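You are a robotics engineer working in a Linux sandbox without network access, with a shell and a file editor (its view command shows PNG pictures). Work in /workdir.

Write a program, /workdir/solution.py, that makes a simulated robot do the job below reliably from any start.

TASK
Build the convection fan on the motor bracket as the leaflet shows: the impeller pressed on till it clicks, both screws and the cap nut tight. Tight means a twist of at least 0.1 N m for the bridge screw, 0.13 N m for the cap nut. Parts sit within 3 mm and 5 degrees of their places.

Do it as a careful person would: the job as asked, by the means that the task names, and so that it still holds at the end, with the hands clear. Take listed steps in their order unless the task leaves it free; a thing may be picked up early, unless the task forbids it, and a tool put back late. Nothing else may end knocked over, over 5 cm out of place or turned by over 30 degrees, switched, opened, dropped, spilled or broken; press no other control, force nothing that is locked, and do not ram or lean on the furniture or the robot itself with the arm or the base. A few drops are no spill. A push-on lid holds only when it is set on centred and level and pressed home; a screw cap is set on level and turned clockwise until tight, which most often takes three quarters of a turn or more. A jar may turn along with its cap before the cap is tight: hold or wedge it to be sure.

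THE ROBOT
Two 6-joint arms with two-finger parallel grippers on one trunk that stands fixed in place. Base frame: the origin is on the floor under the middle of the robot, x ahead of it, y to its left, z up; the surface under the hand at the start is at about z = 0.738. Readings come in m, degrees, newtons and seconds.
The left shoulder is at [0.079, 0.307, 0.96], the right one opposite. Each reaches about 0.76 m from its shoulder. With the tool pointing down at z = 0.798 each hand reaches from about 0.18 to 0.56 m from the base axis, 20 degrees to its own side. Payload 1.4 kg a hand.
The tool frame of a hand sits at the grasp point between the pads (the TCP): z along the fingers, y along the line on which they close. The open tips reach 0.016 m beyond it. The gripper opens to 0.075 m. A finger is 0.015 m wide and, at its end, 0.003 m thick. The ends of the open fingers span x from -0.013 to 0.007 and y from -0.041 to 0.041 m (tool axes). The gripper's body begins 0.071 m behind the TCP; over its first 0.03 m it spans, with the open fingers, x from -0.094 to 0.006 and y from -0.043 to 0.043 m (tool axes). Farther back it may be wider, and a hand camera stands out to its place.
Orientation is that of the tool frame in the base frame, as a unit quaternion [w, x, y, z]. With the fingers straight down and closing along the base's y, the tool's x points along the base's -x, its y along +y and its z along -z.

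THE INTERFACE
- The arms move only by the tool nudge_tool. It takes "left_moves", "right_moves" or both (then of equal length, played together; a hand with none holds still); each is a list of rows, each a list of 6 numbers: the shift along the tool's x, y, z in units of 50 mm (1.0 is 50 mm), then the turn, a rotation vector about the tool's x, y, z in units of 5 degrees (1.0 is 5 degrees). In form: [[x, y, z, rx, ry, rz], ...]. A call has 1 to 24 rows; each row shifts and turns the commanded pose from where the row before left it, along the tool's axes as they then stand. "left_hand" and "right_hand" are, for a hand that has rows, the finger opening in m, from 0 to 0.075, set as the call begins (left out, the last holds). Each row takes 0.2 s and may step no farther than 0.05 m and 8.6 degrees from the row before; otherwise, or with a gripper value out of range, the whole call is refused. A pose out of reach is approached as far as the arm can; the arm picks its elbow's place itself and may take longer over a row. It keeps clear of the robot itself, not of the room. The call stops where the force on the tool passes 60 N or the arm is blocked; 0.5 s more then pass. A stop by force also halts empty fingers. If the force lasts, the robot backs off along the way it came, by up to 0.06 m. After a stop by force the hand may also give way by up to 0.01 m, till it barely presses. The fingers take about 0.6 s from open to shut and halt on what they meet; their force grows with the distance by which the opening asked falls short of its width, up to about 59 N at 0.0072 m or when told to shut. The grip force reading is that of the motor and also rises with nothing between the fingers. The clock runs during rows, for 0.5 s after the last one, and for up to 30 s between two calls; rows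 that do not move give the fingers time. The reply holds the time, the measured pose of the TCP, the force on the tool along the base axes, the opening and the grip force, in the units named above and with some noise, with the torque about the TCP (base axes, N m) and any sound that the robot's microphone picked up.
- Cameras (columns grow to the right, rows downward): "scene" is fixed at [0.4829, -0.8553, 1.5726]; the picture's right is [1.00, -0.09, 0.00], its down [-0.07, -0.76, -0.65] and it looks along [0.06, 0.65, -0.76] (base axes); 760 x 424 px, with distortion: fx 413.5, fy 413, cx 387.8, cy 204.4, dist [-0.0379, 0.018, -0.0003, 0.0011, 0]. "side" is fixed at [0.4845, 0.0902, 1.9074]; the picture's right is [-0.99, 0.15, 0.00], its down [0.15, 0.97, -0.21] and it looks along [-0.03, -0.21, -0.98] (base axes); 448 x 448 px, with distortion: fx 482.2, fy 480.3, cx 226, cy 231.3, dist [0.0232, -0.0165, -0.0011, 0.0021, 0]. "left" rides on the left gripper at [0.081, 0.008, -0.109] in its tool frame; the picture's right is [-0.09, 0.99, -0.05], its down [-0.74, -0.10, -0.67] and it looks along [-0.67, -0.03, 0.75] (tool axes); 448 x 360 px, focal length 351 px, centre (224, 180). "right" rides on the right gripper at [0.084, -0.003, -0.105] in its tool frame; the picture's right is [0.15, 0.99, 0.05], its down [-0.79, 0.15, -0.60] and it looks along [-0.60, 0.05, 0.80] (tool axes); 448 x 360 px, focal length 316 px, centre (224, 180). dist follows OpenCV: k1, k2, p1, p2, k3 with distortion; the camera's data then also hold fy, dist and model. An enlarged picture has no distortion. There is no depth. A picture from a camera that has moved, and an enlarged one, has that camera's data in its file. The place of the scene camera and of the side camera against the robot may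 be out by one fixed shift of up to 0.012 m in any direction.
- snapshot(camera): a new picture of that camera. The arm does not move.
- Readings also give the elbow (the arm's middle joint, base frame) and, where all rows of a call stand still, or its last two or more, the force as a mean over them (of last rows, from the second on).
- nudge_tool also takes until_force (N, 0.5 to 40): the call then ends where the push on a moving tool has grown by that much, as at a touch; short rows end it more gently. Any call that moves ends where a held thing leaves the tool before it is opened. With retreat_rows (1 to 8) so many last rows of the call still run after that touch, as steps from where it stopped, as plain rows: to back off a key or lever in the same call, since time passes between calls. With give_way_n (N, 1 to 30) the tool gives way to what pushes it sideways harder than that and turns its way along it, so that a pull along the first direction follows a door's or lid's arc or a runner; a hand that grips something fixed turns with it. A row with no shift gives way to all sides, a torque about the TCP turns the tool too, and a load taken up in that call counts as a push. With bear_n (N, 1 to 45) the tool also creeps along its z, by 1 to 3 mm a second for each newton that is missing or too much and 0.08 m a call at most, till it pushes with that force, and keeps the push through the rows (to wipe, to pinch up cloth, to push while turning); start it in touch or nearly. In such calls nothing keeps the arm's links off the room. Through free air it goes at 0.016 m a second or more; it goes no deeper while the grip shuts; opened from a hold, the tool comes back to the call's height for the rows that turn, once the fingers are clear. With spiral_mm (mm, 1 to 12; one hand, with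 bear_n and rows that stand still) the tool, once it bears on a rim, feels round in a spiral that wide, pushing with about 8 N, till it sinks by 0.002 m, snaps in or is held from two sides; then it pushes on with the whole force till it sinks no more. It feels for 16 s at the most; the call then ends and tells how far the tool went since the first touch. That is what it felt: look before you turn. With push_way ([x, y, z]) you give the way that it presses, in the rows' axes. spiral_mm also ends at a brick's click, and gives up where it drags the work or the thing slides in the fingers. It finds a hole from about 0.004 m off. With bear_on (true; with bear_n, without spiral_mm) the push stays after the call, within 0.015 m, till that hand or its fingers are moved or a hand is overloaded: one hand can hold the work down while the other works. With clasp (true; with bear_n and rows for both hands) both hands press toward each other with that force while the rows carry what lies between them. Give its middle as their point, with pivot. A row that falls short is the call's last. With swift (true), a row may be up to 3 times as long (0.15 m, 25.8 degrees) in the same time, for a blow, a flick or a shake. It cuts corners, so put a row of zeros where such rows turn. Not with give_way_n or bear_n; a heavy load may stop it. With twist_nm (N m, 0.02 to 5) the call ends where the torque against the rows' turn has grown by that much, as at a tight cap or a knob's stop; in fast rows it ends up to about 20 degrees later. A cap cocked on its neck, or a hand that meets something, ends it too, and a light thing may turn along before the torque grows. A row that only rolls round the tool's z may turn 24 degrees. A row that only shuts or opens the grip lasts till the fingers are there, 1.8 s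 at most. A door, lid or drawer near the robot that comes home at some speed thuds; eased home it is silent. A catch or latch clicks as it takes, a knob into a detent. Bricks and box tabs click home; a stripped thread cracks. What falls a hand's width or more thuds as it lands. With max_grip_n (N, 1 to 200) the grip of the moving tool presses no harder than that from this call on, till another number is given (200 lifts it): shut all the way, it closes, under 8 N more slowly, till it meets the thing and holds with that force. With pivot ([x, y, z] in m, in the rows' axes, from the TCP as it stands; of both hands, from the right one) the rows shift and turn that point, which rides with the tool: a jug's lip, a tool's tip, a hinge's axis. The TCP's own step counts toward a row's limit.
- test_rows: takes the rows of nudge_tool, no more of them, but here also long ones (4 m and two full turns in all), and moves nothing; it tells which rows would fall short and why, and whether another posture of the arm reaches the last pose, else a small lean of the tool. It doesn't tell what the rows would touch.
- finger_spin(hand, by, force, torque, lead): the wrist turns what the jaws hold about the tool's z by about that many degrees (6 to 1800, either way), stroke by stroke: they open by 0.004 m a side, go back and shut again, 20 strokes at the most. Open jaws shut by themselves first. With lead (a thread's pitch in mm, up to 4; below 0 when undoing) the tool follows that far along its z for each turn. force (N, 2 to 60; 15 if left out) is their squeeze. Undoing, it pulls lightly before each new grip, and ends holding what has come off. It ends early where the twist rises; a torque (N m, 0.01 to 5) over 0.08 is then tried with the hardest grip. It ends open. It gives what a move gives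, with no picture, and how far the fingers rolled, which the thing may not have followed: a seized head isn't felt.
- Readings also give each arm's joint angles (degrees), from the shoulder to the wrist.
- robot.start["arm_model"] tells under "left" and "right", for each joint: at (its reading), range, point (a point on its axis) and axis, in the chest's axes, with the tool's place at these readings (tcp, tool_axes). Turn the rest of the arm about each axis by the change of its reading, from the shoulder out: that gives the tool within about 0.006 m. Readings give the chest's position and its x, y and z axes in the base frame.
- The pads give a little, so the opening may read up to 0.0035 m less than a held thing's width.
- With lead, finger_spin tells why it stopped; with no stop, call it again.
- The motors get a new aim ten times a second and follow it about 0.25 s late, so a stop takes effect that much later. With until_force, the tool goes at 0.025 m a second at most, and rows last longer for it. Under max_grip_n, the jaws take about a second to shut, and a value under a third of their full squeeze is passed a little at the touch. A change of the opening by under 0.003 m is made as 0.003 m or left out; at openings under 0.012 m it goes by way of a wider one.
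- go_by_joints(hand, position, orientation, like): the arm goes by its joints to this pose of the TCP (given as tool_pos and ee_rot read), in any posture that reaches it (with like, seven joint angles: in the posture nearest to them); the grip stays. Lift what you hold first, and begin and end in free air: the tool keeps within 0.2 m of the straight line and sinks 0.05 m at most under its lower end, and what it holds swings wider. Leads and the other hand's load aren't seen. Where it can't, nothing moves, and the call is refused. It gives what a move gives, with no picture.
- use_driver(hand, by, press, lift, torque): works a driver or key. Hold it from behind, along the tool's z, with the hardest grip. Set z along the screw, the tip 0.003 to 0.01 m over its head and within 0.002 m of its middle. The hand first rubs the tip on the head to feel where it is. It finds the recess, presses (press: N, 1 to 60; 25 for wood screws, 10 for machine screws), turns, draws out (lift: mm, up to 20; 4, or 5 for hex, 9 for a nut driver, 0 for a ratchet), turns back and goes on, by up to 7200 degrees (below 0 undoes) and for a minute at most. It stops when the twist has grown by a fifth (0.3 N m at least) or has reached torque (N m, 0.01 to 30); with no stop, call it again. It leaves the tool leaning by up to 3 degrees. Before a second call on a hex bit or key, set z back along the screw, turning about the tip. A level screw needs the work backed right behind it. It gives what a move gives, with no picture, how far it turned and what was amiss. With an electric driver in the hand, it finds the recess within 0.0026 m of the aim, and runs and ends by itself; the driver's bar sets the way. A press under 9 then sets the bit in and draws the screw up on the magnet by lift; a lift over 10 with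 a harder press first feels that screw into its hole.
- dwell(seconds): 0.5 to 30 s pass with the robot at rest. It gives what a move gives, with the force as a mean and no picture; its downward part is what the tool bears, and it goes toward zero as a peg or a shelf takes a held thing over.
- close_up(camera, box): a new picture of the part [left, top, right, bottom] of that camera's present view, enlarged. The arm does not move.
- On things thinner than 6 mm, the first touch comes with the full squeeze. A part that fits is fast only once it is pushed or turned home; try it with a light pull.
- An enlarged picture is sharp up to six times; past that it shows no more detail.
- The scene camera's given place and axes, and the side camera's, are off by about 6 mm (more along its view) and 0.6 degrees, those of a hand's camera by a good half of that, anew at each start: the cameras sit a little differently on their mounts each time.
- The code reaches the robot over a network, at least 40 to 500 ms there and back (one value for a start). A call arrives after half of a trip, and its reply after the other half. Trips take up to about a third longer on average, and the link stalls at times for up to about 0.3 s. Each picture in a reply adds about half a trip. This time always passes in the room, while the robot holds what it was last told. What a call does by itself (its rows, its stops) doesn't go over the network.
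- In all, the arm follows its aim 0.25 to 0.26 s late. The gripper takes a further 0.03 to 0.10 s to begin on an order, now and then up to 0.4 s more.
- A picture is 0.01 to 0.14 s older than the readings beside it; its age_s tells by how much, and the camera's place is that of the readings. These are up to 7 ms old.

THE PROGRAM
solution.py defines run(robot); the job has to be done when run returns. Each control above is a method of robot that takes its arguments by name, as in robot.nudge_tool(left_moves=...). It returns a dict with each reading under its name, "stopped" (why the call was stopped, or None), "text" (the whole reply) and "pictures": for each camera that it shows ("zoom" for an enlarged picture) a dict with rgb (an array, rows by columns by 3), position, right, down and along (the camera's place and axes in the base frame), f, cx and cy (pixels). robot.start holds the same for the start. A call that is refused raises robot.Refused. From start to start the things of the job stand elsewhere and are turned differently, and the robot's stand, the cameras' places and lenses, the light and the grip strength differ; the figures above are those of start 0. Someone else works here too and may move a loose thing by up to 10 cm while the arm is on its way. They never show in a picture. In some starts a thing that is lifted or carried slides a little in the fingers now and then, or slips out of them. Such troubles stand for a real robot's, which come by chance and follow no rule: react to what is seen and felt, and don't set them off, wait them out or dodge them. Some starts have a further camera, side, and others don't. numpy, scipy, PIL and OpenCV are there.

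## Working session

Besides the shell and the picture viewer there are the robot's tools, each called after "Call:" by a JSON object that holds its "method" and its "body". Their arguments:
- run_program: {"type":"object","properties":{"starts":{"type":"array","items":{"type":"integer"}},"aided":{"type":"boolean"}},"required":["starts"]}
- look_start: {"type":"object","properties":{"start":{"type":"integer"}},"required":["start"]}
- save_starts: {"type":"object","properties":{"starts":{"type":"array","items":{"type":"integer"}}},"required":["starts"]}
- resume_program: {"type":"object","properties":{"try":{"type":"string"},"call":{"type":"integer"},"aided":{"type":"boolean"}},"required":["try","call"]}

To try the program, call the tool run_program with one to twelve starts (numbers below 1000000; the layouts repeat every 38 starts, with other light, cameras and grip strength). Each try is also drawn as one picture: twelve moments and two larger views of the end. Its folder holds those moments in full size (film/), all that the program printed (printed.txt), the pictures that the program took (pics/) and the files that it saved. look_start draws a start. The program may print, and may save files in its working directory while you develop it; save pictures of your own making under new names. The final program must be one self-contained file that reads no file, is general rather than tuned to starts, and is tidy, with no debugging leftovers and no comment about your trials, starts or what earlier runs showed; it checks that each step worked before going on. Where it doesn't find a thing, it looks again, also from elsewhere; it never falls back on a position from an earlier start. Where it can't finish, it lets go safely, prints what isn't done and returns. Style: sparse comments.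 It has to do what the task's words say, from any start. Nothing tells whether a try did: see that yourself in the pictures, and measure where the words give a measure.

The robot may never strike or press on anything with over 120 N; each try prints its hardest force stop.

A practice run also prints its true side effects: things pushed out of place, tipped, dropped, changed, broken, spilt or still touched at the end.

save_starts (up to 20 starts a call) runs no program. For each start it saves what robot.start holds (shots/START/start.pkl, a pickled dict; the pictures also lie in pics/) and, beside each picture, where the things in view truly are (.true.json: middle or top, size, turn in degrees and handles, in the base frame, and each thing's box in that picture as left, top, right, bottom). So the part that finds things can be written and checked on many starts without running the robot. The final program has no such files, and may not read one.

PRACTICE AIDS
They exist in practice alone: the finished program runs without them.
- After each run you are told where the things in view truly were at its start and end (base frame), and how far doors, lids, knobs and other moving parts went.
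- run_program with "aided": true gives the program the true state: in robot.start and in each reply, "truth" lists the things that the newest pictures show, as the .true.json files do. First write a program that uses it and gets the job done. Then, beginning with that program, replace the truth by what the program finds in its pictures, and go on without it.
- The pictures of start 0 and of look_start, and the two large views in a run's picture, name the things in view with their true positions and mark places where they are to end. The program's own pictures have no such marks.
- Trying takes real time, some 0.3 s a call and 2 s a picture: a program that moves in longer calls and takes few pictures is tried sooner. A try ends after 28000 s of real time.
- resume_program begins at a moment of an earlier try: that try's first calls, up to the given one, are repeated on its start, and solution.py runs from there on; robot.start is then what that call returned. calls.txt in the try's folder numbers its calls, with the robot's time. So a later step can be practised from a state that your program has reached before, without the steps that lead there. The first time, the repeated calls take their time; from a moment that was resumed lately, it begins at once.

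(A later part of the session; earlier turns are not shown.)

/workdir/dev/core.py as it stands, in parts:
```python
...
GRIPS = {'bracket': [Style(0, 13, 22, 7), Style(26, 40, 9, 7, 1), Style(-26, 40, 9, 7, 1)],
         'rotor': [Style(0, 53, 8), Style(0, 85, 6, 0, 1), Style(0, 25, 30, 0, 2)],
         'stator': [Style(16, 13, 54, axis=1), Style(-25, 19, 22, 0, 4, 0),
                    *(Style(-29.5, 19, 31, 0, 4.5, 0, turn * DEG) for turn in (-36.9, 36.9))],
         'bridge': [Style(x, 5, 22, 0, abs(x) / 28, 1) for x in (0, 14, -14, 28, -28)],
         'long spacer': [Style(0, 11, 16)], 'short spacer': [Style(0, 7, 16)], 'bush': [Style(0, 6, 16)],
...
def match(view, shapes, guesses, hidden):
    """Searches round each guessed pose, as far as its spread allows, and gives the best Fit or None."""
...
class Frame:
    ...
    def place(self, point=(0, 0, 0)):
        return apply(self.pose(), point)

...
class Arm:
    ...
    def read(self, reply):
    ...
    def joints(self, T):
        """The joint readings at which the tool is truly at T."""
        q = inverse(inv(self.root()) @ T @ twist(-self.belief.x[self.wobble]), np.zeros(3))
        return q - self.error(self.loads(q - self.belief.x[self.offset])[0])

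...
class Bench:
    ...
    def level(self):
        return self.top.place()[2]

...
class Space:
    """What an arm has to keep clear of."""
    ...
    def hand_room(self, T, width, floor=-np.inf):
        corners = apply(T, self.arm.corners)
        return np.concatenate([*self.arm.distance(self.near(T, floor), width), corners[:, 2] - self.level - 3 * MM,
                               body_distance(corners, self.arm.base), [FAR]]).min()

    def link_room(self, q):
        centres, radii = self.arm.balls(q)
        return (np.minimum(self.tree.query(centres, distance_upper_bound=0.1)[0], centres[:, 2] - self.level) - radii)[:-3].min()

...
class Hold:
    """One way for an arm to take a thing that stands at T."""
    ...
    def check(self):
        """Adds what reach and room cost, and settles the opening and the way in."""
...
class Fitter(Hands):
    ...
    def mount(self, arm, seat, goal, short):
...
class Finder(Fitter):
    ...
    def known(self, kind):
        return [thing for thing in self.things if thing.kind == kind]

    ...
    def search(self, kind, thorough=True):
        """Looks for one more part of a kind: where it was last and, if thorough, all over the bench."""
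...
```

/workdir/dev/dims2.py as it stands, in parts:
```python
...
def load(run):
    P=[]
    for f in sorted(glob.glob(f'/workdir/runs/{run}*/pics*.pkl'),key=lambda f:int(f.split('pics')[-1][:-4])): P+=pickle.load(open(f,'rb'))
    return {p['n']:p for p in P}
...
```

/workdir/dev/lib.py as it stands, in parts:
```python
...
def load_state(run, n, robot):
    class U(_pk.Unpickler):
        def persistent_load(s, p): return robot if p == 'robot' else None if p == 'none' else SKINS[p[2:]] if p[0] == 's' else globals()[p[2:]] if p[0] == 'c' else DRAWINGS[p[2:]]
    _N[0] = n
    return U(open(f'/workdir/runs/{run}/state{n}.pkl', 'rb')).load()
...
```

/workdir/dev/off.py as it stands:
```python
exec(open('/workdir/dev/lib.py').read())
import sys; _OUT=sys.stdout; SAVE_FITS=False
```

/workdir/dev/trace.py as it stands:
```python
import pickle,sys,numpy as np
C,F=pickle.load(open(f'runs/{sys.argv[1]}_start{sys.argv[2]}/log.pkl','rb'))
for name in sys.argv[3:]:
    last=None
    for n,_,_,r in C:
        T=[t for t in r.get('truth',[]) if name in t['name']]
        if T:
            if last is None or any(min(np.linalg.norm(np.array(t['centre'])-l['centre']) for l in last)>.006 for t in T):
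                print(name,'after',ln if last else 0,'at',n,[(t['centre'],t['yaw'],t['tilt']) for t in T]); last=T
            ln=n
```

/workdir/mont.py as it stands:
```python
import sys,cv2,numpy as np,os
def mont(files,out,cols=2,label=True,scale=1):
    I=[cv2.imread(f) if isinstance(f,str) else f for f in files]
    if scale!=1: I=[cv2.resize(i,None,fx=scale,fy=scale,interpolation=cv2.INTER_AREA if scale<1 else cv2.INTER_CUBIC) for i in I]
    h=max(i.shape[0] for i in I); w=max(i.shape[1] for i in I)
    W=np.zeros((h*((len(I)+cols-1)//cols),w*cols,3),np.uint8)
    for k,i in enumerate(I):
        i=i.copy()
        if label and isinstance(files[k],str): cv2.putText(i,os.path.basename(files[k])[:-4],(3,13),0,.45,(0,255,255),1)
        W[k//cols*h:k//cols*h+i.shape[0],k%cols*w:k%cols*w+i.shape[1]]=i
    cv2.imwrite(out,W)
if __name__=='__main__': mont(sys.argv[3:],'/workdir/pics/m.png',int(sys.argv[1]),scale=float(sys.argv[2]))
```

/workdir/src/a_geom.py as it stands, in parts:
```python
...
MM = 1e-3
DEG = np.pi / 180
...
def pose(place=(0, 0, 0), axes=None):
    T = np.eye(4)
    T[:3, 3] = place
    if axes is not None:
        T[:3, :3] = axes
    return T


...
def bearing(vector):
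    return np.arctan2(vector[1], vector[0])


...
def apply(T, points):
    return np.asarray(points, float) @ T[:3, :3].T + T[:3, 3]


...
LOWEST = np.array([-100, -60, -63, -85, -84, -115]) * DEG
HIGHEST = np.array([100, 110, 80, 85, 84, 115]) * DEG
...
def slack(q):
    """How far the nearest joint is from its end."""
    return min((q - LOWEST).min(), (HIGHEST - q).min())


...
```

```bash
cd /workdir && ls shots | tr '\n' ' '; cat > /tmp/far.py <<'E'
import json,glob,numpy as np
for s in range(20):
    T={}
    for f in glob.glob(f'/workdir/shots/{s}/**/*.true.json',recursive=True):
        d=json.load(open(f)); d=d if isinstance(d,list) else d.get('things',d)
        for t in d: 
            if 'centre' in t: T[(t['name'],round(t['centre'][0],2),round(t['centre'][1],2))]=t
    P=[(min(np.hypot(t['centre'][0]-.079,t['centre'][1]-y) for y in(.307,-.307)),t['name'],t['centre']) for t in T.values() if any(k in t['name'] for k in('motor','spacer','bush','bridge','disc','collar','impeller','fiber','nut'))]
    P.sort(key=lambda p:-p[0])
    print(s,len(P),[(round(p[0],3),p[1].split()[-1],p[2][:2]) for p in P[:2]],round(P[-1][0],3),P[-1][1].split()[-1])
E
python3 /tmp/far.py; cat dev/reach.py; ls runs/038_start6/state* | tail -3;  ls runs/038_start16/state* | tail -3
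```

```text
0 1 10 11 12 13 14 15 16 17 18 19 2 3 4 5 6 7 8 9 0 16 [(np.float64(0.598), 'rotor', [0.639, -0.097]), (np.float64(0.571), 'impeller', [0.612, -0.513])] 0.305 spacer
1 16 [(np.float64(0.592), 'nut', [0.665, 0.22]), (np.float64(0.51), 'spacer', [0.51, 0.034])] 0.189 spacer
2 16 [(np.float64(0.56), 'screw', [0.63, 0.207]), (np.float64(0.556), 'rotor', [0.595, -0.101])] 0.236 spacer
3 16 [(np.float64(0.527), 'spacer', [0.603, 0.25]), (np.float64(0.486), 'rotor', [0.564, -0.338])] 0.169 collar
4 16 [(np.float64(0.601), 'screw', [0.622, 0.049]), (np.float64(0.521), 'bracket', [0.55, -0.085])] 0.228 spacer
5 16 [(np.float64(0.53), 'bracket', [0.524, -0.02]), (np.float64(0.492), 'spacer', [0.56, -0.202])] 0.289 washer
6 14 [(np.float64(0.551), 'collar', [0.574, -0.065]), (np.float64(0.527), 'spacer', [0.529, -0.033])] 0.285 bush
7 16 [(np.float64(0.677), 'rotor', [0.729, 0.117]), (np.float64(0.608), 'bracket', [0.65, -0.097])] 0.297 spacer
8 16 [(np.float64(0.644), 'spacer', [0.695, -0.12]), (np.float64(0.631), 'spacer', [0.645, -0.028])] 0.274 screw
9 16 [(np.float64(0.65), 'spacer', [0.715, 0.171]), (np.float64(0.588), 'bracket', [0.599, -0.032])] 0.252 washer
10 16 [(np.float64(0.629), 'stator', [0.652, 0.048]), (np.float64(0.603), 'washer', [0.632, -0.067])] 0.311 spacer
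11 16 [(np.float64(0.546), 'spacer', [0.548, -0.027]), (np.float64(0.544), 'impeller', [0.616, -0.218])] 0.153 stator
12 16 [(np.float64(0.632), 'screw', [0.636, -0.008]), (np.float64(0.556), 'washer', [0.629, -0.226])] 0.212 spacer
13 16 [(np.float64(0.595), 'impeller', [0.674, -0.29]), (np.float64(0.57), 'rotor', [0.587, -0.048])] 0.186 spacer
14 16 [(np.float64(0.552), 'rotor', [0.585, 0.086]), (np.float64(0.47), 'bracket', [0.442, -0.009])] 0.219 screw
15 16 [(np.float64(0.492), 'rotor', [0.552, -0.17]), (np.float64(0.479), 'spacer', [0.516, 0.11])] 0.19 spacer
16 16 [(np.float64(0.699), 'collar', [0.716, -0.019]), (np.float64(0.647), 'spacer', [0.691, -0.096])] 0.276 bush
17 16 [(np.float64(0.643), 'collar', [0.675, -0.066]), (np.float64(0.6), 'screw', [0.643, 0.101])] 0.251 spacer
18 15 [(np.float64(0.584), 'rotor', [0.65, -0.185]), (np.float64(0.54), 'stator', [0.611, 0.215])] 0.215 spacer
19 16 [(np.float64(0.507), 'washer', [0.547, 0.113]), (np.float64(0.486), 'bracket', [0.462, 0.008])] 0.192 screw
exec(open('/workdir/dev/off.py').read())
for n in map(int,sys.argv[1:]):
    class R: Refused=RuntimeError; start=_pk.load(open(f'/workdir/shots/{n}/start.pkl','rb'))
    import json,glob
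    T={}
    for f in glob.glob(f'/workdir/shots/{n}/pics/*.true.json'):
        d=json.load(open(f)); d=d if isinstance(d,list) else d.get('things',d)
        for t in d:
            if t['name'] in NAMES and 'centre' in t: T[(t['name'],tuple(np.round(t['centre'],2)))]=t
    R.start['truth']=list(T.values()); B=Builder(R); from_truth(B,R); B.clutter=np.array([[9,9,9.]]); out=[]
    for t in B.things:
        d=min(norm((t.place(t.middle)-a.base)[:2]) for a in B.arms)
        if .2<d<(.5 if t.kind in('stator','bridge','screw') else .62): continue
        P=Plan(B,t,None,B.things); c=t.place(t.middle); r=''
        for a in TURNS[:12] if t.kind in('stator','bridge','screw','disc') else [0]:
            H=P.holds(yawed(a,c)@pose(-c)@t.pose()); m=min([h.check() for h in H],default=np.inf); r+='X' if m>9 else str(int(m))
        out.append(f'{t.kind} {d:.3f} {r}')
    print(n,len(B.things),'; '.join(out),flush=True)
runs/038_start6/state492.pkl
runs/038_start6/state519.pkl
runs/038_start6/state658.pkl
runs/038_start16/state770.pkl
runs/038_start16/state778.pkl
runs/038_start16/state797.pkl
```

```bash
cd /workdir && cat > dev/tq.py <<'E'
import re,sys,glob
for f in sorted(glob.glob(f'/workdir/runs/{sys.argv[1]}_start*/log.txt')):
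    cur=None
    for l in open(f):
        if 'TIGHTEN' in l: cur=[];last=None;tot=0
        elif cur is not None and ' stroke ' in l:
            m=re.search(r'stroke (\w+) (-?\d+) ([-\d.]+) \[.*?\] ([\d.]+) ([-\d.]+) T(?:\(.*? y(-?\d+))?',l)
            y=m[6] and int(m[6]); d=None if y is None or last is None else (last-y+20)%360-20; last=y
            cur.append(f"{'' if m[1]=='True' else '!'}{m[3]}:{float(m[5]):.2f}/{d}"); st=m[2]
        elif cur is not None and ' prove ' in l: cur[-1]+=' p%.2f'%float(l.split()[2]) if len(sys.argv)>2 else ''; p=float(l.split()[2])
        elif cur is not None and re.match(r'#\d+ (tight|TROUBLE)',l):
            print(f.split('_start')[1].split('/')[0],l.split()[1:4],' '.join(cur[-7:]), 'P%.2f'%p if '!' in ''.join(cur[-3:]) else ''); cur=None
E
python3 dev/tq.py 038 | tr -d "[]',"
```

```text
0 tight True True 3.85:0.01/80 4.05:0.07/80 4.25:0.03/79 4.46:0.04/80 4.66:0.08/79 4.86:0.19/78 5.06:0.21/36 
0 tight True True 3.84:0.05/88 4.07:0.04/87 4.29:0.01/86 4.52:0.11/87 4.75:0.06/87 4.97:0.18/84 5.2:0.21/45 
0 tight True True 3.05:0.03/222 3.63:0.01/222 4.21:0.05/222 4.79:0.07/222 5.37:0.04/224 !5.59:-0.01/83 5.59:0.06/-2 P0.30
1 tight True True 3.56:0.10/87 3.79:0.03/88 4.01:0.14/88 4.24:0.06/86 4.46:0.16/85 4.68:0.10/86 4.9:0.20/85 
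1 tight True True 3.28:0.04/120 3.58:0.09/118 3.88:0.04/118 4.17:0.05/119 4.47:0.08/119 4.77:0.11/118 5.06:0.58/115 
1 tight True True 2.9:0.04/198 3.48:0.01/214 4.06:0.07/221 4.63:0.01/222 5.21:0.02/223 !5.79:0.04/222 5.79:0.05/-6 P0.32
10 tight True True 3.66:0.05/79 3.87:0.02/79 4.07:0.03/79 4.28:0.04/80 4.48:0.04/78 4.68:0.09/78 4.88:0.19/74 
10 tight True True 4.05:0.08/89 4.27:0.04/86 4.5:0.05/89 4.72:0.08/88 4.94:0.14/74 5.16:0.13/33 5.39:0.22/8 
10 tight True True 2.89:0.04/223 3.47:0.06/224 4.04:0.03/224 4.62:0.05/222 5.2:-0.03/223 !5.67:0.03/182 5.66:0.01/-9 P0.29
11 tight True True 3.8:0.01/71 3.98:0.10/69 4.16:0.08/72 4.34:0.04/71 4.52:0.05/70 4.7:0.10/71 4.88:0.21/62 
11 tight True True 2.98:-0.01/120 3.28:0.04/119 3.58:0.05/120 3.88:0.05/120 4.18:0.06/119 4.47:0.07/119 4.77:0.19/118 
11 tight True True 3.86:0.00/167 4.29:0.06/166 4.72:0.01/167 5.14:0.02/167 5.57:0.13/166 !5.69:0.04/26 5.69:0.04/-8 P0.22
13 TROUBLE the fingers 3.89:0.04/120 4.19:0.04/118 4.48:0.02/118 4.78:0.19/118 5.08:0.18/67 5.37:0.11/70 5.67:-0.01/9 
13 TROUBLE the screw  
13 TROUBLE the fingers 0.2:0.05/None 
13 TROUBLE the fingers 0.41:0.03/None 
13 TROUBLE the screw  
14 tight True True 2.98:0.04/120 3.28:0.00/120 3.58:0.03/120 3.88:0.07/119 4.18:0.08/120 4.48:0.06/119 4.77:0.23/117 
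14 tight True True 3.82:0.10/79 4.03:0.08/79 4.23:0.04/78 4.43:0.03/79 4.63:0.08/79 4.83:0.19/77 5.02:0.33/62 
14 tight True True 2.88:0.05/223 3.45:0.07/223 4.03:0.04/223 4.6:0.03/224 5.18:0.01/222 !5.66:0.05/186 5.65:-0.02/-5 P0.26
15 tight True True 3.41:0.04/94 3.66:0.06/94 3.9:0.04/95 4.14:0.03/95 4.39:0.05/95 4.63:0.10/94 4.87:0.21/91 
15 tight True True 3.96:0.05/71 4.14:0.05/72 4.32:0.02/70 4.5:0.04/71 4.67:0.07/70 4.85:0.21/67 5.03:0.20/35 
15 tight True True 3.81:0.04/166 4.23:0.03/165 4.66:0.03/167 5.08:0.03/167 5.51:0.09/166 !5.56:0.05/23 5.56:0.04/-1 P0.29
16 tight True True 4.06:0.03/79 4.26:0.05/79 4.46:0.07/79 4.67:0.08/79 4.87:0.16/75 5.07:0.15/77 5.26:0.32/6 
16 tight True True 4.26:0.03/88 4.49:0.03/87 4.71:0.03/87 4.93:0.10/86 5.16:0.15/73 5.38:0.14/1 5.6:0.22/1 
17 tight True True 3.87:0.02/80 4.07:0.07/78 4.27:0.06/78 4.48:0.08/79 4.68:0.07/78 4.88:0.11/78 5.08:0.30/61 
17 tight True True 4.14:0.04/94 4.39:0.06/94 4.63:0.03/96 4.87:0.11/94 5.11:0.13/59 5.36:0.14/25 5.6:0.20/2 
17 tight True True 3.67:0.06/220 4.25:0.03/221 !4.34:0.03/35 4.35:0.05/0 4.93:0.03/270 !5.2:0.03/107 5.2:0.02/0 P0.25
18 tight True True 5.39:0.04/None 5.59:0.12/None 5.78:0.17/None 5.98:0.18/None 6.18:0.12/None 6.37:0.16/None 6.57:0.19/None 
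19 tight True True 5.46:0.04/2 5.66:0.19/69 5.86:0.17/1 6.06:0.18/0 6.26:0.19/0 6.46:0.19/-1 6.66:0.17/1 
6 TROUBLE the fingers 3.95:0.14/103 4.21:0.15/103 4.47:0.17/101 4.73:0.08/103 5.0:0.15/100 5.26:0.12/103 5.52:0.04/-8 
```

```bash
cd /workdir && cat dev/lib.py | head -3 | cut -c1-200; cat build.sh; grep -E "FOUND screw" runs/038_start6/log.txt | cut -c1-150; ls runs/038_start6/f0[01]*.jpg | tr '\n' ' ' | sed 's#runs/038_start6/##g' | cut -c1-900; grep -h "left the tool" runs/03[5-8]_start*/log.txt -B6 | grep -E "PICK|MOUNT|SET DOWN|width|TROUBLE|peck" | cut -c1-70 | tail -40
```

```text
"""Builds the convection fan. Lengths are in metres, except the part drawings, which are in millimetres."""
import itertools
from collections import Counter, namedtuple
#!/bin/bash
cd /workdir; cat src/*.py > dev/core.py; cat dev/core.py dev/debug.py > dev/lib.py
if [ -n "$1" ]; then cat dev/lib.py "$@" > solution.py; else cp dev/core.py solution.py; fi
python3 -m py_compile solution.py
#25 FOUND screw [663.93 158.99 737.07] 0.2 [([671, 162, 734], -147.0, 76)]
#41 FOUND screw [497.02 -97.03 737.1 ] 0.2 [([502, -90, 734], -11.0, 76)]
#462 FOUND screw [502.42 -94.13 732.02] 0.2 [([502, -90, 734], -11.0, 76), ([671, 162, 734], -147.0, 76)]
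f0005.jpg f0006.jpg f0007.jpg f0008.jpg f0009.jpg f0010.jpg f0011.jpg f0012.jpg f0013.jpg f0014.jpg f0015.jpg f0016.jpg f0017.jpg f0018.jpg f0019.jpg f0020.jpg f0021.jpg f0022.jpg f0023.jpg f0024.jpg f0025.jpg f0026.jpg f0027.jpg f0028.jpg f0029.jpg f0030.jpg f0031.jpg f0032.jpg f0033.jpg f0034.jpg f0035.jpg f0036.jpg f0037.jpg f0038.jpg f0039.jpg f0040.jpg f0041.jpg f0042.jpg f0043.jpg f0044.jpg f0045.jpg f0046.jpg f0047.jpg f0048.jpg f0049.jpg f0050.jpg f0051.jpg f0052.jpg f0053.jpg f0054.jpg f0055.jpg f0056.jpg f0057.jpg f0058.jpg f0059.jpg f0060.jpg f0061.jpg f0062.jpg f0063.jpg f0064.jpg f0065.jpg f0066.jpg f0067.jpg f0068.jpg f0069.jpg f0070.jpg f0071.jpg f0072.jpg f0073.jpg f0074.jpg f0075.jpg f0077.jpg f0079.jpg f0080.jpg f0081.jpg f0083.jpg f0084.jpg f0086.jpg f0088.jpg f0090.jpg f0092.jpg f0095.jpg f0097.jpg f0099.jpg f0100.jpg f0101.jpg f0102.jpg f0103.jpg f0104.jpg f0105.jpg 
#674 width 15.299999999999999 54.8 [([262, -264, 741], -143.0, 0), ([3
#677 TROUBLE the right arm was stopped: stopped in row 9 (right hand):
#967 TROUBLE the left arm was stopped: stopped in row 18 (left hand): 
#859 width 22.3 59.6 [([519, -377, 745], 141.0, 0)]
#860 MOUNT impeller right short 0.0 q [27.11 33.52 -0.4  54.43  1.03  
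#863 TROUBLE the right arm was stopped: stopped in row 8 (right hand):
#989 width 22.599999999999998 50.1 [([443, 486, 757], 180.0, 0)]
#992 TROUBLE the left arm was stopped: stopped in row 7 (left hand): t
#1220 TROUBLE the left arm was stopped: stopped in row 15 (left hand):
#459 width 14.9 55.3 [([263, -265, 741], -142.0, 0), ([306, -421, 741]
#460 MOUNT short spacer right short 0.0 q [ 47.03  50.   -15.42  55.26
#463 TROUBLE the right arm was stopped: stopped in row 8 (right hand):
#271 width 31.099999999999998 57.9 [([654, 48, 751], -96.0, 0)]
#273 SET DOWN stator [434.   480.   733.87] 1.0 q [ 21.93  28.64  48.0
#276 TROUBLE the left arm was stopped: stopped in row 5 (left hand): t
#341 width 20.7 58.0 [([462, 8, 770], -12.0, 0)]
#344 TROUBLE the left arm was stopped: stopped in row 8 (left hand): t
```

```bash
cd /workdir && grep -E "^#(2[2-9]|3[0-5]) " runs/038_start6/log.txt | grep -i screw | cut -c1-110; python3 mont.py 3 1 runs/038_start6/f0023.jpg runs/038_start6/f0025.jpg runs/038_start6/f0027.jpg runs/038_start6/f0028.jpg runs/038_start6/f0029.jpg runs/038_start6/f0030.jpg; python3 - <<'E'
import pickle
C,F=pickle.load(open('/workdir/runs/038_start6/log.pkl','rb'))
S={}
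for n,name,kw,r in C[:120]:
    for t in r.get('truth',[]):
        if 'centre' in t and abs(t['centre'][0]-.67)<.16 and abs(t['centre'][1]-.16)<.16: S[t['name']]=t
for t in S.values(): print(t['name'],t['centre'],t.get('size'),t.get('yaw'))
E
for a in "038 1 short spacer" "038 10 motor stator" "038 19 motor bracket"; do set -- $a; python3 dev/trace.py $1 $2 "$3 $4" | awk '{print}' | grep -E "after (46[0-4]|27[3-7]|34[1-5]) " | cut -c1-130; done
```

```text
#23 cand screw [485.53 -97.93 735.06] 1.09
#24    fit scene screw score 0.53 n 87 share 1.00 strain 1.4 d [ 3.99 -4.18  0.  ] [ 0.05 -0.21 30.05]
#24 confirm scene screw [488.43 -98.02 735.07] 0.53 1.00 87 0.88 0.00
#24 cand screw [576.13 -70.42 735.06] 1.06
#24 cand screw [671.34 146.35 735.06] 1.05
#25    fit scene screw score 0.71 n 65 share 1.00 strain 5.2 d [ 0.11 10.48  2.31] [  0.02   0.04 -60.15]
#25 confirm scene screw [659.15 163.93 737.38] 0.71 1.00 65 1.00 0.00
#25 FOUND screw [663.93 158.99 737.07] 0.2 [([671, 162, 734], -147.0, 76)]
#25 cand screw [430.42 -18.53 735.06] 0.78
#26    fit scene screw score 0.48 n 25 share 0.33 strain 5.1 d [ 5.75 -4.56  3.86] [ 0.27 -0.28 90.44]
#26 confirm scene screw [420.88 -18.96 738.88] 0.48 0.33 25 1.00 0.71
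bridge screw [0.671, 0.162, 0.734] [0.011, 0.011, 0.016] -147.0
short spacer after 460 at 461 [([0.263, -0.265, 0.741], -142.0, 0), ([0.409, -0.317, 0.742], 105.0, 90)]
motor stator after 273 at 274 [([0.63, 0.061, 0.751], -71.0, 0)]
```

View /workdir/pics/m.png

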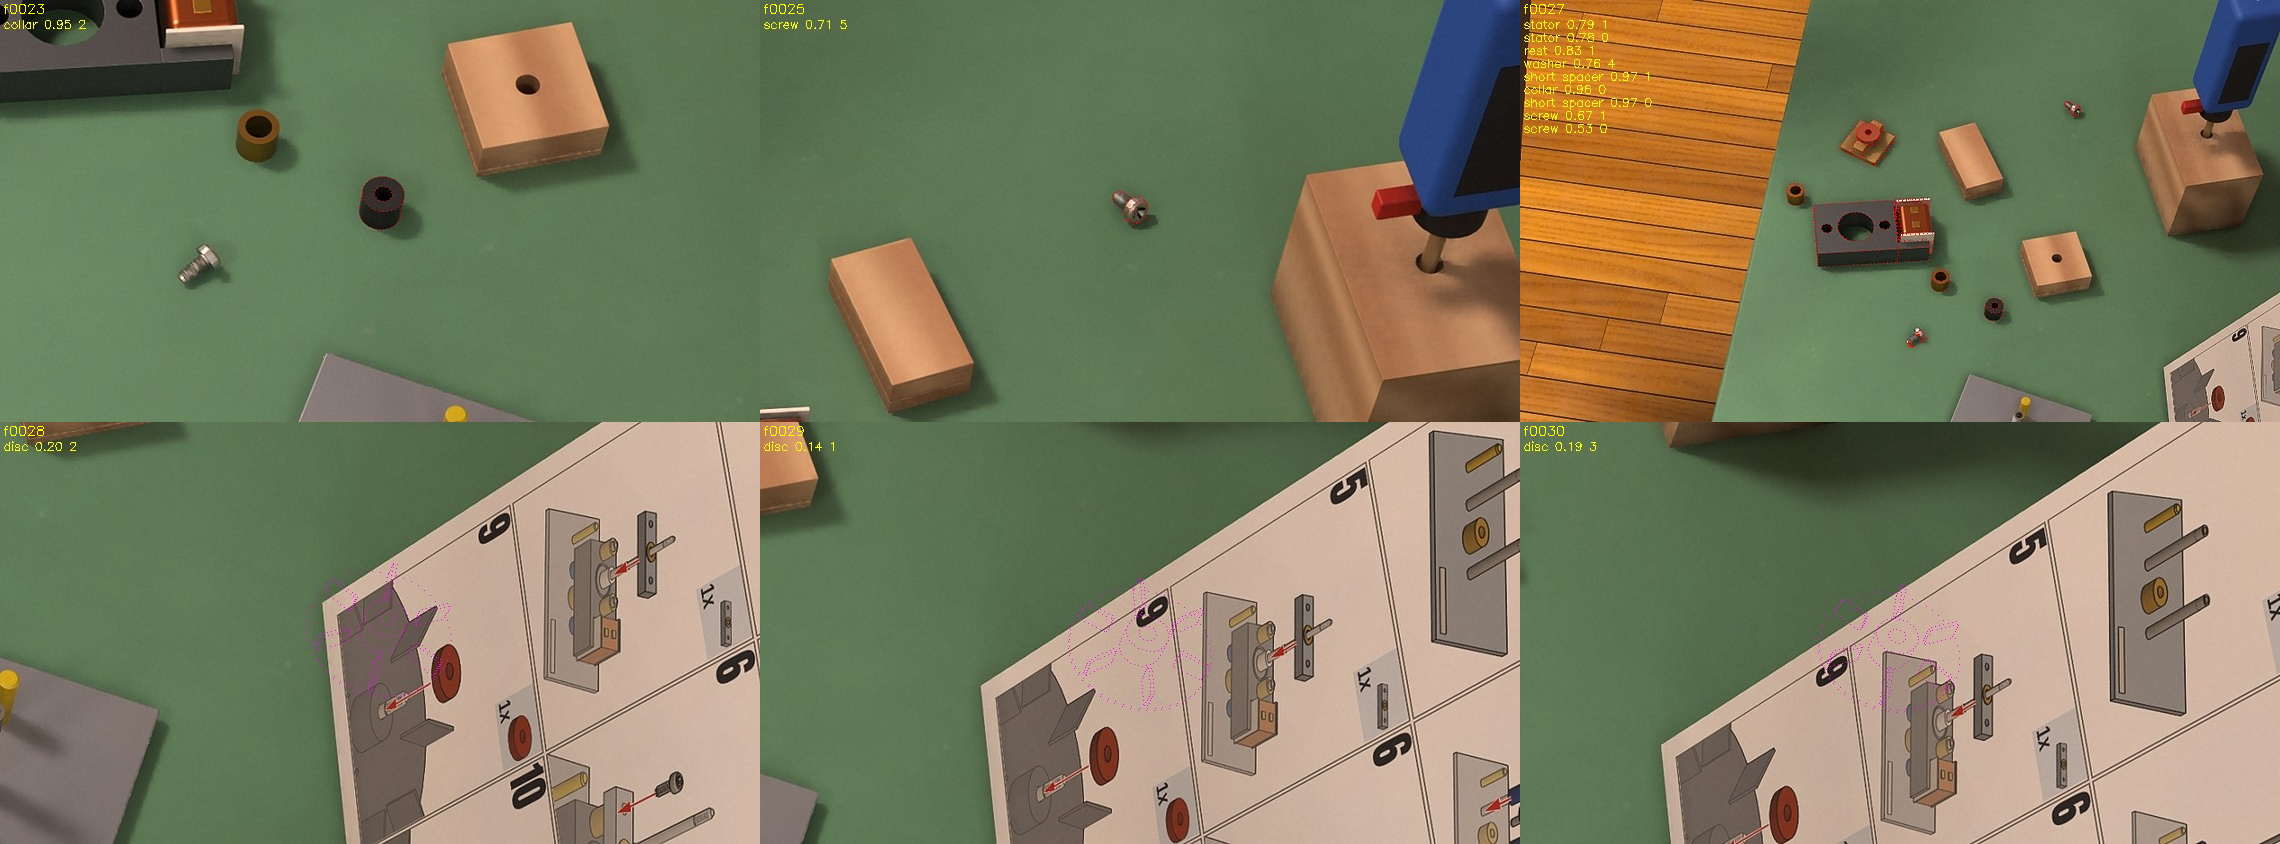

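```bash
cd /workdir && sed -n 60,146p src/a_geom.py; cat > /tmp/c16.py <<'E'
exec(open('/workdir/dev/off.py').read())
class R: Refused=RuntimeError
B=load_state('038_start16',797,R); t=B.known('collar')[0]
for a in B.arms:
    print(a.side,a.base,norm((t.place()-a.base)[:2]),t.place(),B.level(),a.belief.x[a.offset]/DEG,a.belief.x[a.stand][:3]/MM, a.mount[:3,3])
    sp=Space(B,a,[t]); way=bearing(t.place()-a.base)+np.pi/2
    for tilt in (50,53,56,59,62,65):
        for x in (0,):
            h=Hold(sp,t,t.pose(),GRIPS['collar'][0],way,tilt*DEG); q=a.joints(h.tool)
            print(tilt,q/DEG,round(slack(q)/DEG,1),'hand',round(sp.hand_room(h.tool,h.width,h.floor)/MM,1),'cam z',round((apply(h.tool,a.corners)[:,2].min()-B.level())/MM,1),'link',round(sp.link_room(q)/MM,1), round(h.check(),2), round(h.room/MM,1))
print(LOWEST/DEG,HIGHEST/DEG)
E
python3 /tmp/c16.py
```

```text
def untwist(T):
    w = np.array([T[2, 1] - T[1, 2], T[0, 2] - T[2, 0], T[1, 0] - T[0, 1]]) / 2
    if T[0, 0] + T[1, 1] + T[2, 2] < 2.9999:
        w = Rotation.from_matrix(T[:3, :3]).as_rotvec()
    return np.concatenate([T[:3, 3], w])


def angle_between(a, b):
    return np.arctan2(norm(np.cross(a, b)), np.dot(a, b))


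def swing(a, b):
    """The least rotation that takes direction a to direction b."""
    axis = np.cross(a, b)
    return rot(axis / max(norm(axis), 1e-12) * angle_between(a, b))


def between(A, B, share):
    turn = untwist(inv(A) @ B)[3:]
    return pose(A[:3, 3] + share * (B[:3, 3] - A[:3, 3]), A[:3, :3] @ rot(turn * share))


def hand_axes(heading, tilt=0.0, lean=0.0):
    """Fingers down, then tilted toward the heading and leant to its side."""
    return rot(UP * heading) @ rot([lean, 0, 0]) @ rot([0, -tilt, 0]) @ np.diag([-1.0, 1.0, -1.0])


# ---------------------------------------------------------------- kinematics

JOINT_AXES = np.array([[0, 0, 1], [0, 1, 0], [0, 1, 0], [0, 1, 0], [0, 0, -1], [1, 0, 0]], float)
LINKS = np.array([[0.02, 0, 0], [0, 0, 0.264], [0.245, 0, 0.06], [0.074, 0, 0], [0, 0, 0], [0.1663, 0, -0.044]])
FLANGE = np.array([[0, 0, 1], [0, 1, 0], [-1, 0, 0]], float)
LOWEST = np.array([-100, -60, -63, -85, -84, -115]) * DEG
HIGHEST = np.array([100, 110, 80, 85, 84, 115]) * DEG


def chain(q, base):
    """The joints' places and axes, and the tool's pose."""
    p, R, places, axes = base, np.eye(3), [], []
    for axis, link, angle in zip(JOINT_AXES, LINKS, q):
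        places.append(p)
        axes.append(R @ axis)
        R = R @ rot(axis * angle)
        p = p + R @ link
    return np.array(places), np.array(axes), pose(p, R @ FLANGE)


def forward(q, base):
    return chain(q, base)[2]


def jacobian(q, base, point=(0, 0, 0)):
    places, axes, T = chain(q, base)
    return np.vstack([np.cross(axes, apply(T, point) - places).T, axes.T])


def inverse(T, base):
    R = T[:3, :3] @ FLANGE.T
    wrist = T[:3, 3] - R @ LINKS[5] - base
    q1 = bearing(wrist)
    M = rot(-UP * q1) @ R
    pitch, q5 = np.arctan2(-M[2, 0], M[0, 0]), -np.arcsin(np.clip(M[1, 0], -1, 1))
    q6 = np.arctan2(-M[1, 2], M[1, 1])
    r = np.hypot(wrist[0], wrist[1]) - LINKS[0, 0] - LINKS[3, 0] * np.cos(pitch)
    z = wrist[2] + LINKS[3, 0] * np.sin(pitch)
    a, b = LINKS[1, 2], np.hypot(LINKS[2, 0], LINKS[2, 2])
    bend = np.arccos(min(1.0, max(-1.0, (r * r + z * z - a * a - b * b) / (2 * a * b))))
    q2 = np.arctan2(r, z) - np.arctan2(b * np.sin(bend), a + b * np.cos(bend))
    q3 = bend - np.arctan2(LINKS[2, 0], LINKS[2, 2])
    return np.array([q1, q2, q3, pitch - q2 - q3, q5, q6])


def slack(q):
    """How far the nearest joint is from its end."""
    return min((q - LOWEST).min(), (HIGHEST - q).min())


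def lifted(q, height):
    """The joints with the tool that much higher, and tilted as little as the arm's reach allows."""
    T, axis = forward(q, np.zeros(3)), rot(UP * q[0])[:, 1]
    for tilt in sorted(np.arange(-30, 51, 1.5) * DEG, key=abs):
        higher = inverse(pose(T[:3, 3] + UP * height, rot(-axis * tilt) @ T[:3, :3]), np.zeros(3))
        if slack(higher) > min(slack(q), 2 * DEG) - 1e-6:
            return higher
    return q - np.eye(6)[1] * height / norm(T[:2, 3])


left [0.06 0.3  0.96] 0.7272919203930932 [ 0.71 -0.02  0.73] 0.7301216937921929 [ 0.2  -0.09  0.35 -0.25  1.9   1.38] [-1.04  6.28 -1.56] [ 0.09  0.01 -0.11]
50 [-26.53  92.21 -76.3   23.63  -1.93  -2.11] -13.3 hand 2.8 cam z 5.8 link 113.3 inf 0.0
53 [-26.54  93.19 -76.3   19.62  -1.97  -2.11] -13.3 hand -5.1 cam z -2.1 link 107.5 inf 0.0
56 [-26.56  94.27 -76.3   15.52  -2.02  -2.11] -13.3 hand -13.6 cam z -10.6 link 101.0 inf 0.0
59 [-26.57  95.43 -76.3   11.33  -2.06  -2.1 ] -13.3 hand -22.7 cam z -19.7 link 93.9 inf 0.0
62 [-26.58  91.4  -65.51   1.55  -2.1   -2.1 ] -2.5 hand -31.8 cam z -28.8 link 86.4 inf 0.0
65 [-26.59  87.71 -55.22  -8.06  -2.15  -2.08] 7.8 hand -40.7 cam z -37.7 link 78.9 inf -40.7
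right [ 0.06 -0.3   0.96] 0.7123447133285304 [ 0.71 -0.02  0.73] 0.7301216937921929 [ 0.03  0.23 -0.21  0.79  0.94 -0.18] [-2.82  4.91 -2.85] [ 0.09 -0.01 -0.11]
50 [ 22.82  91.96 -75.87  22.83  -1.61   0.04] -12.9 hand 3.0 cam z 6.0 link 43.1 inf 0.0
53 [ 22.82  92.99 -75.87  18.78  -1.61   0.07] -12.9 hand -4.7 cam z -1.7 link 36.7 inf 0.0
56 [ 22.81  85.93 -59.12   6.07  -1.61   0.1 ] 3.9 hand -12.5 cam z -9.5 link 101.6 inf -12.5
59 [ 22.81  82.43 -49.48  -3.1   -1.61   0.13] 13.5 hand -21.4 cam z -18.4 link 50.0 inf -21.4
62 [ 22.81  80.63 -43.12 -10.67  -1.6    0.16] 19.9 hand -30.3 cam z -27.3 link 42.2 inf -30.3
65 [ 22.81  79.71 -38.38 -17.5   -1.6    0.19] 24.6 hand -39.1 cam z -36.1 link 33.7 inf -39.1
[-100.  -60.  -63.  -85.  -84. -115.] [100. 110.  80.  85.  84. 115.]
```

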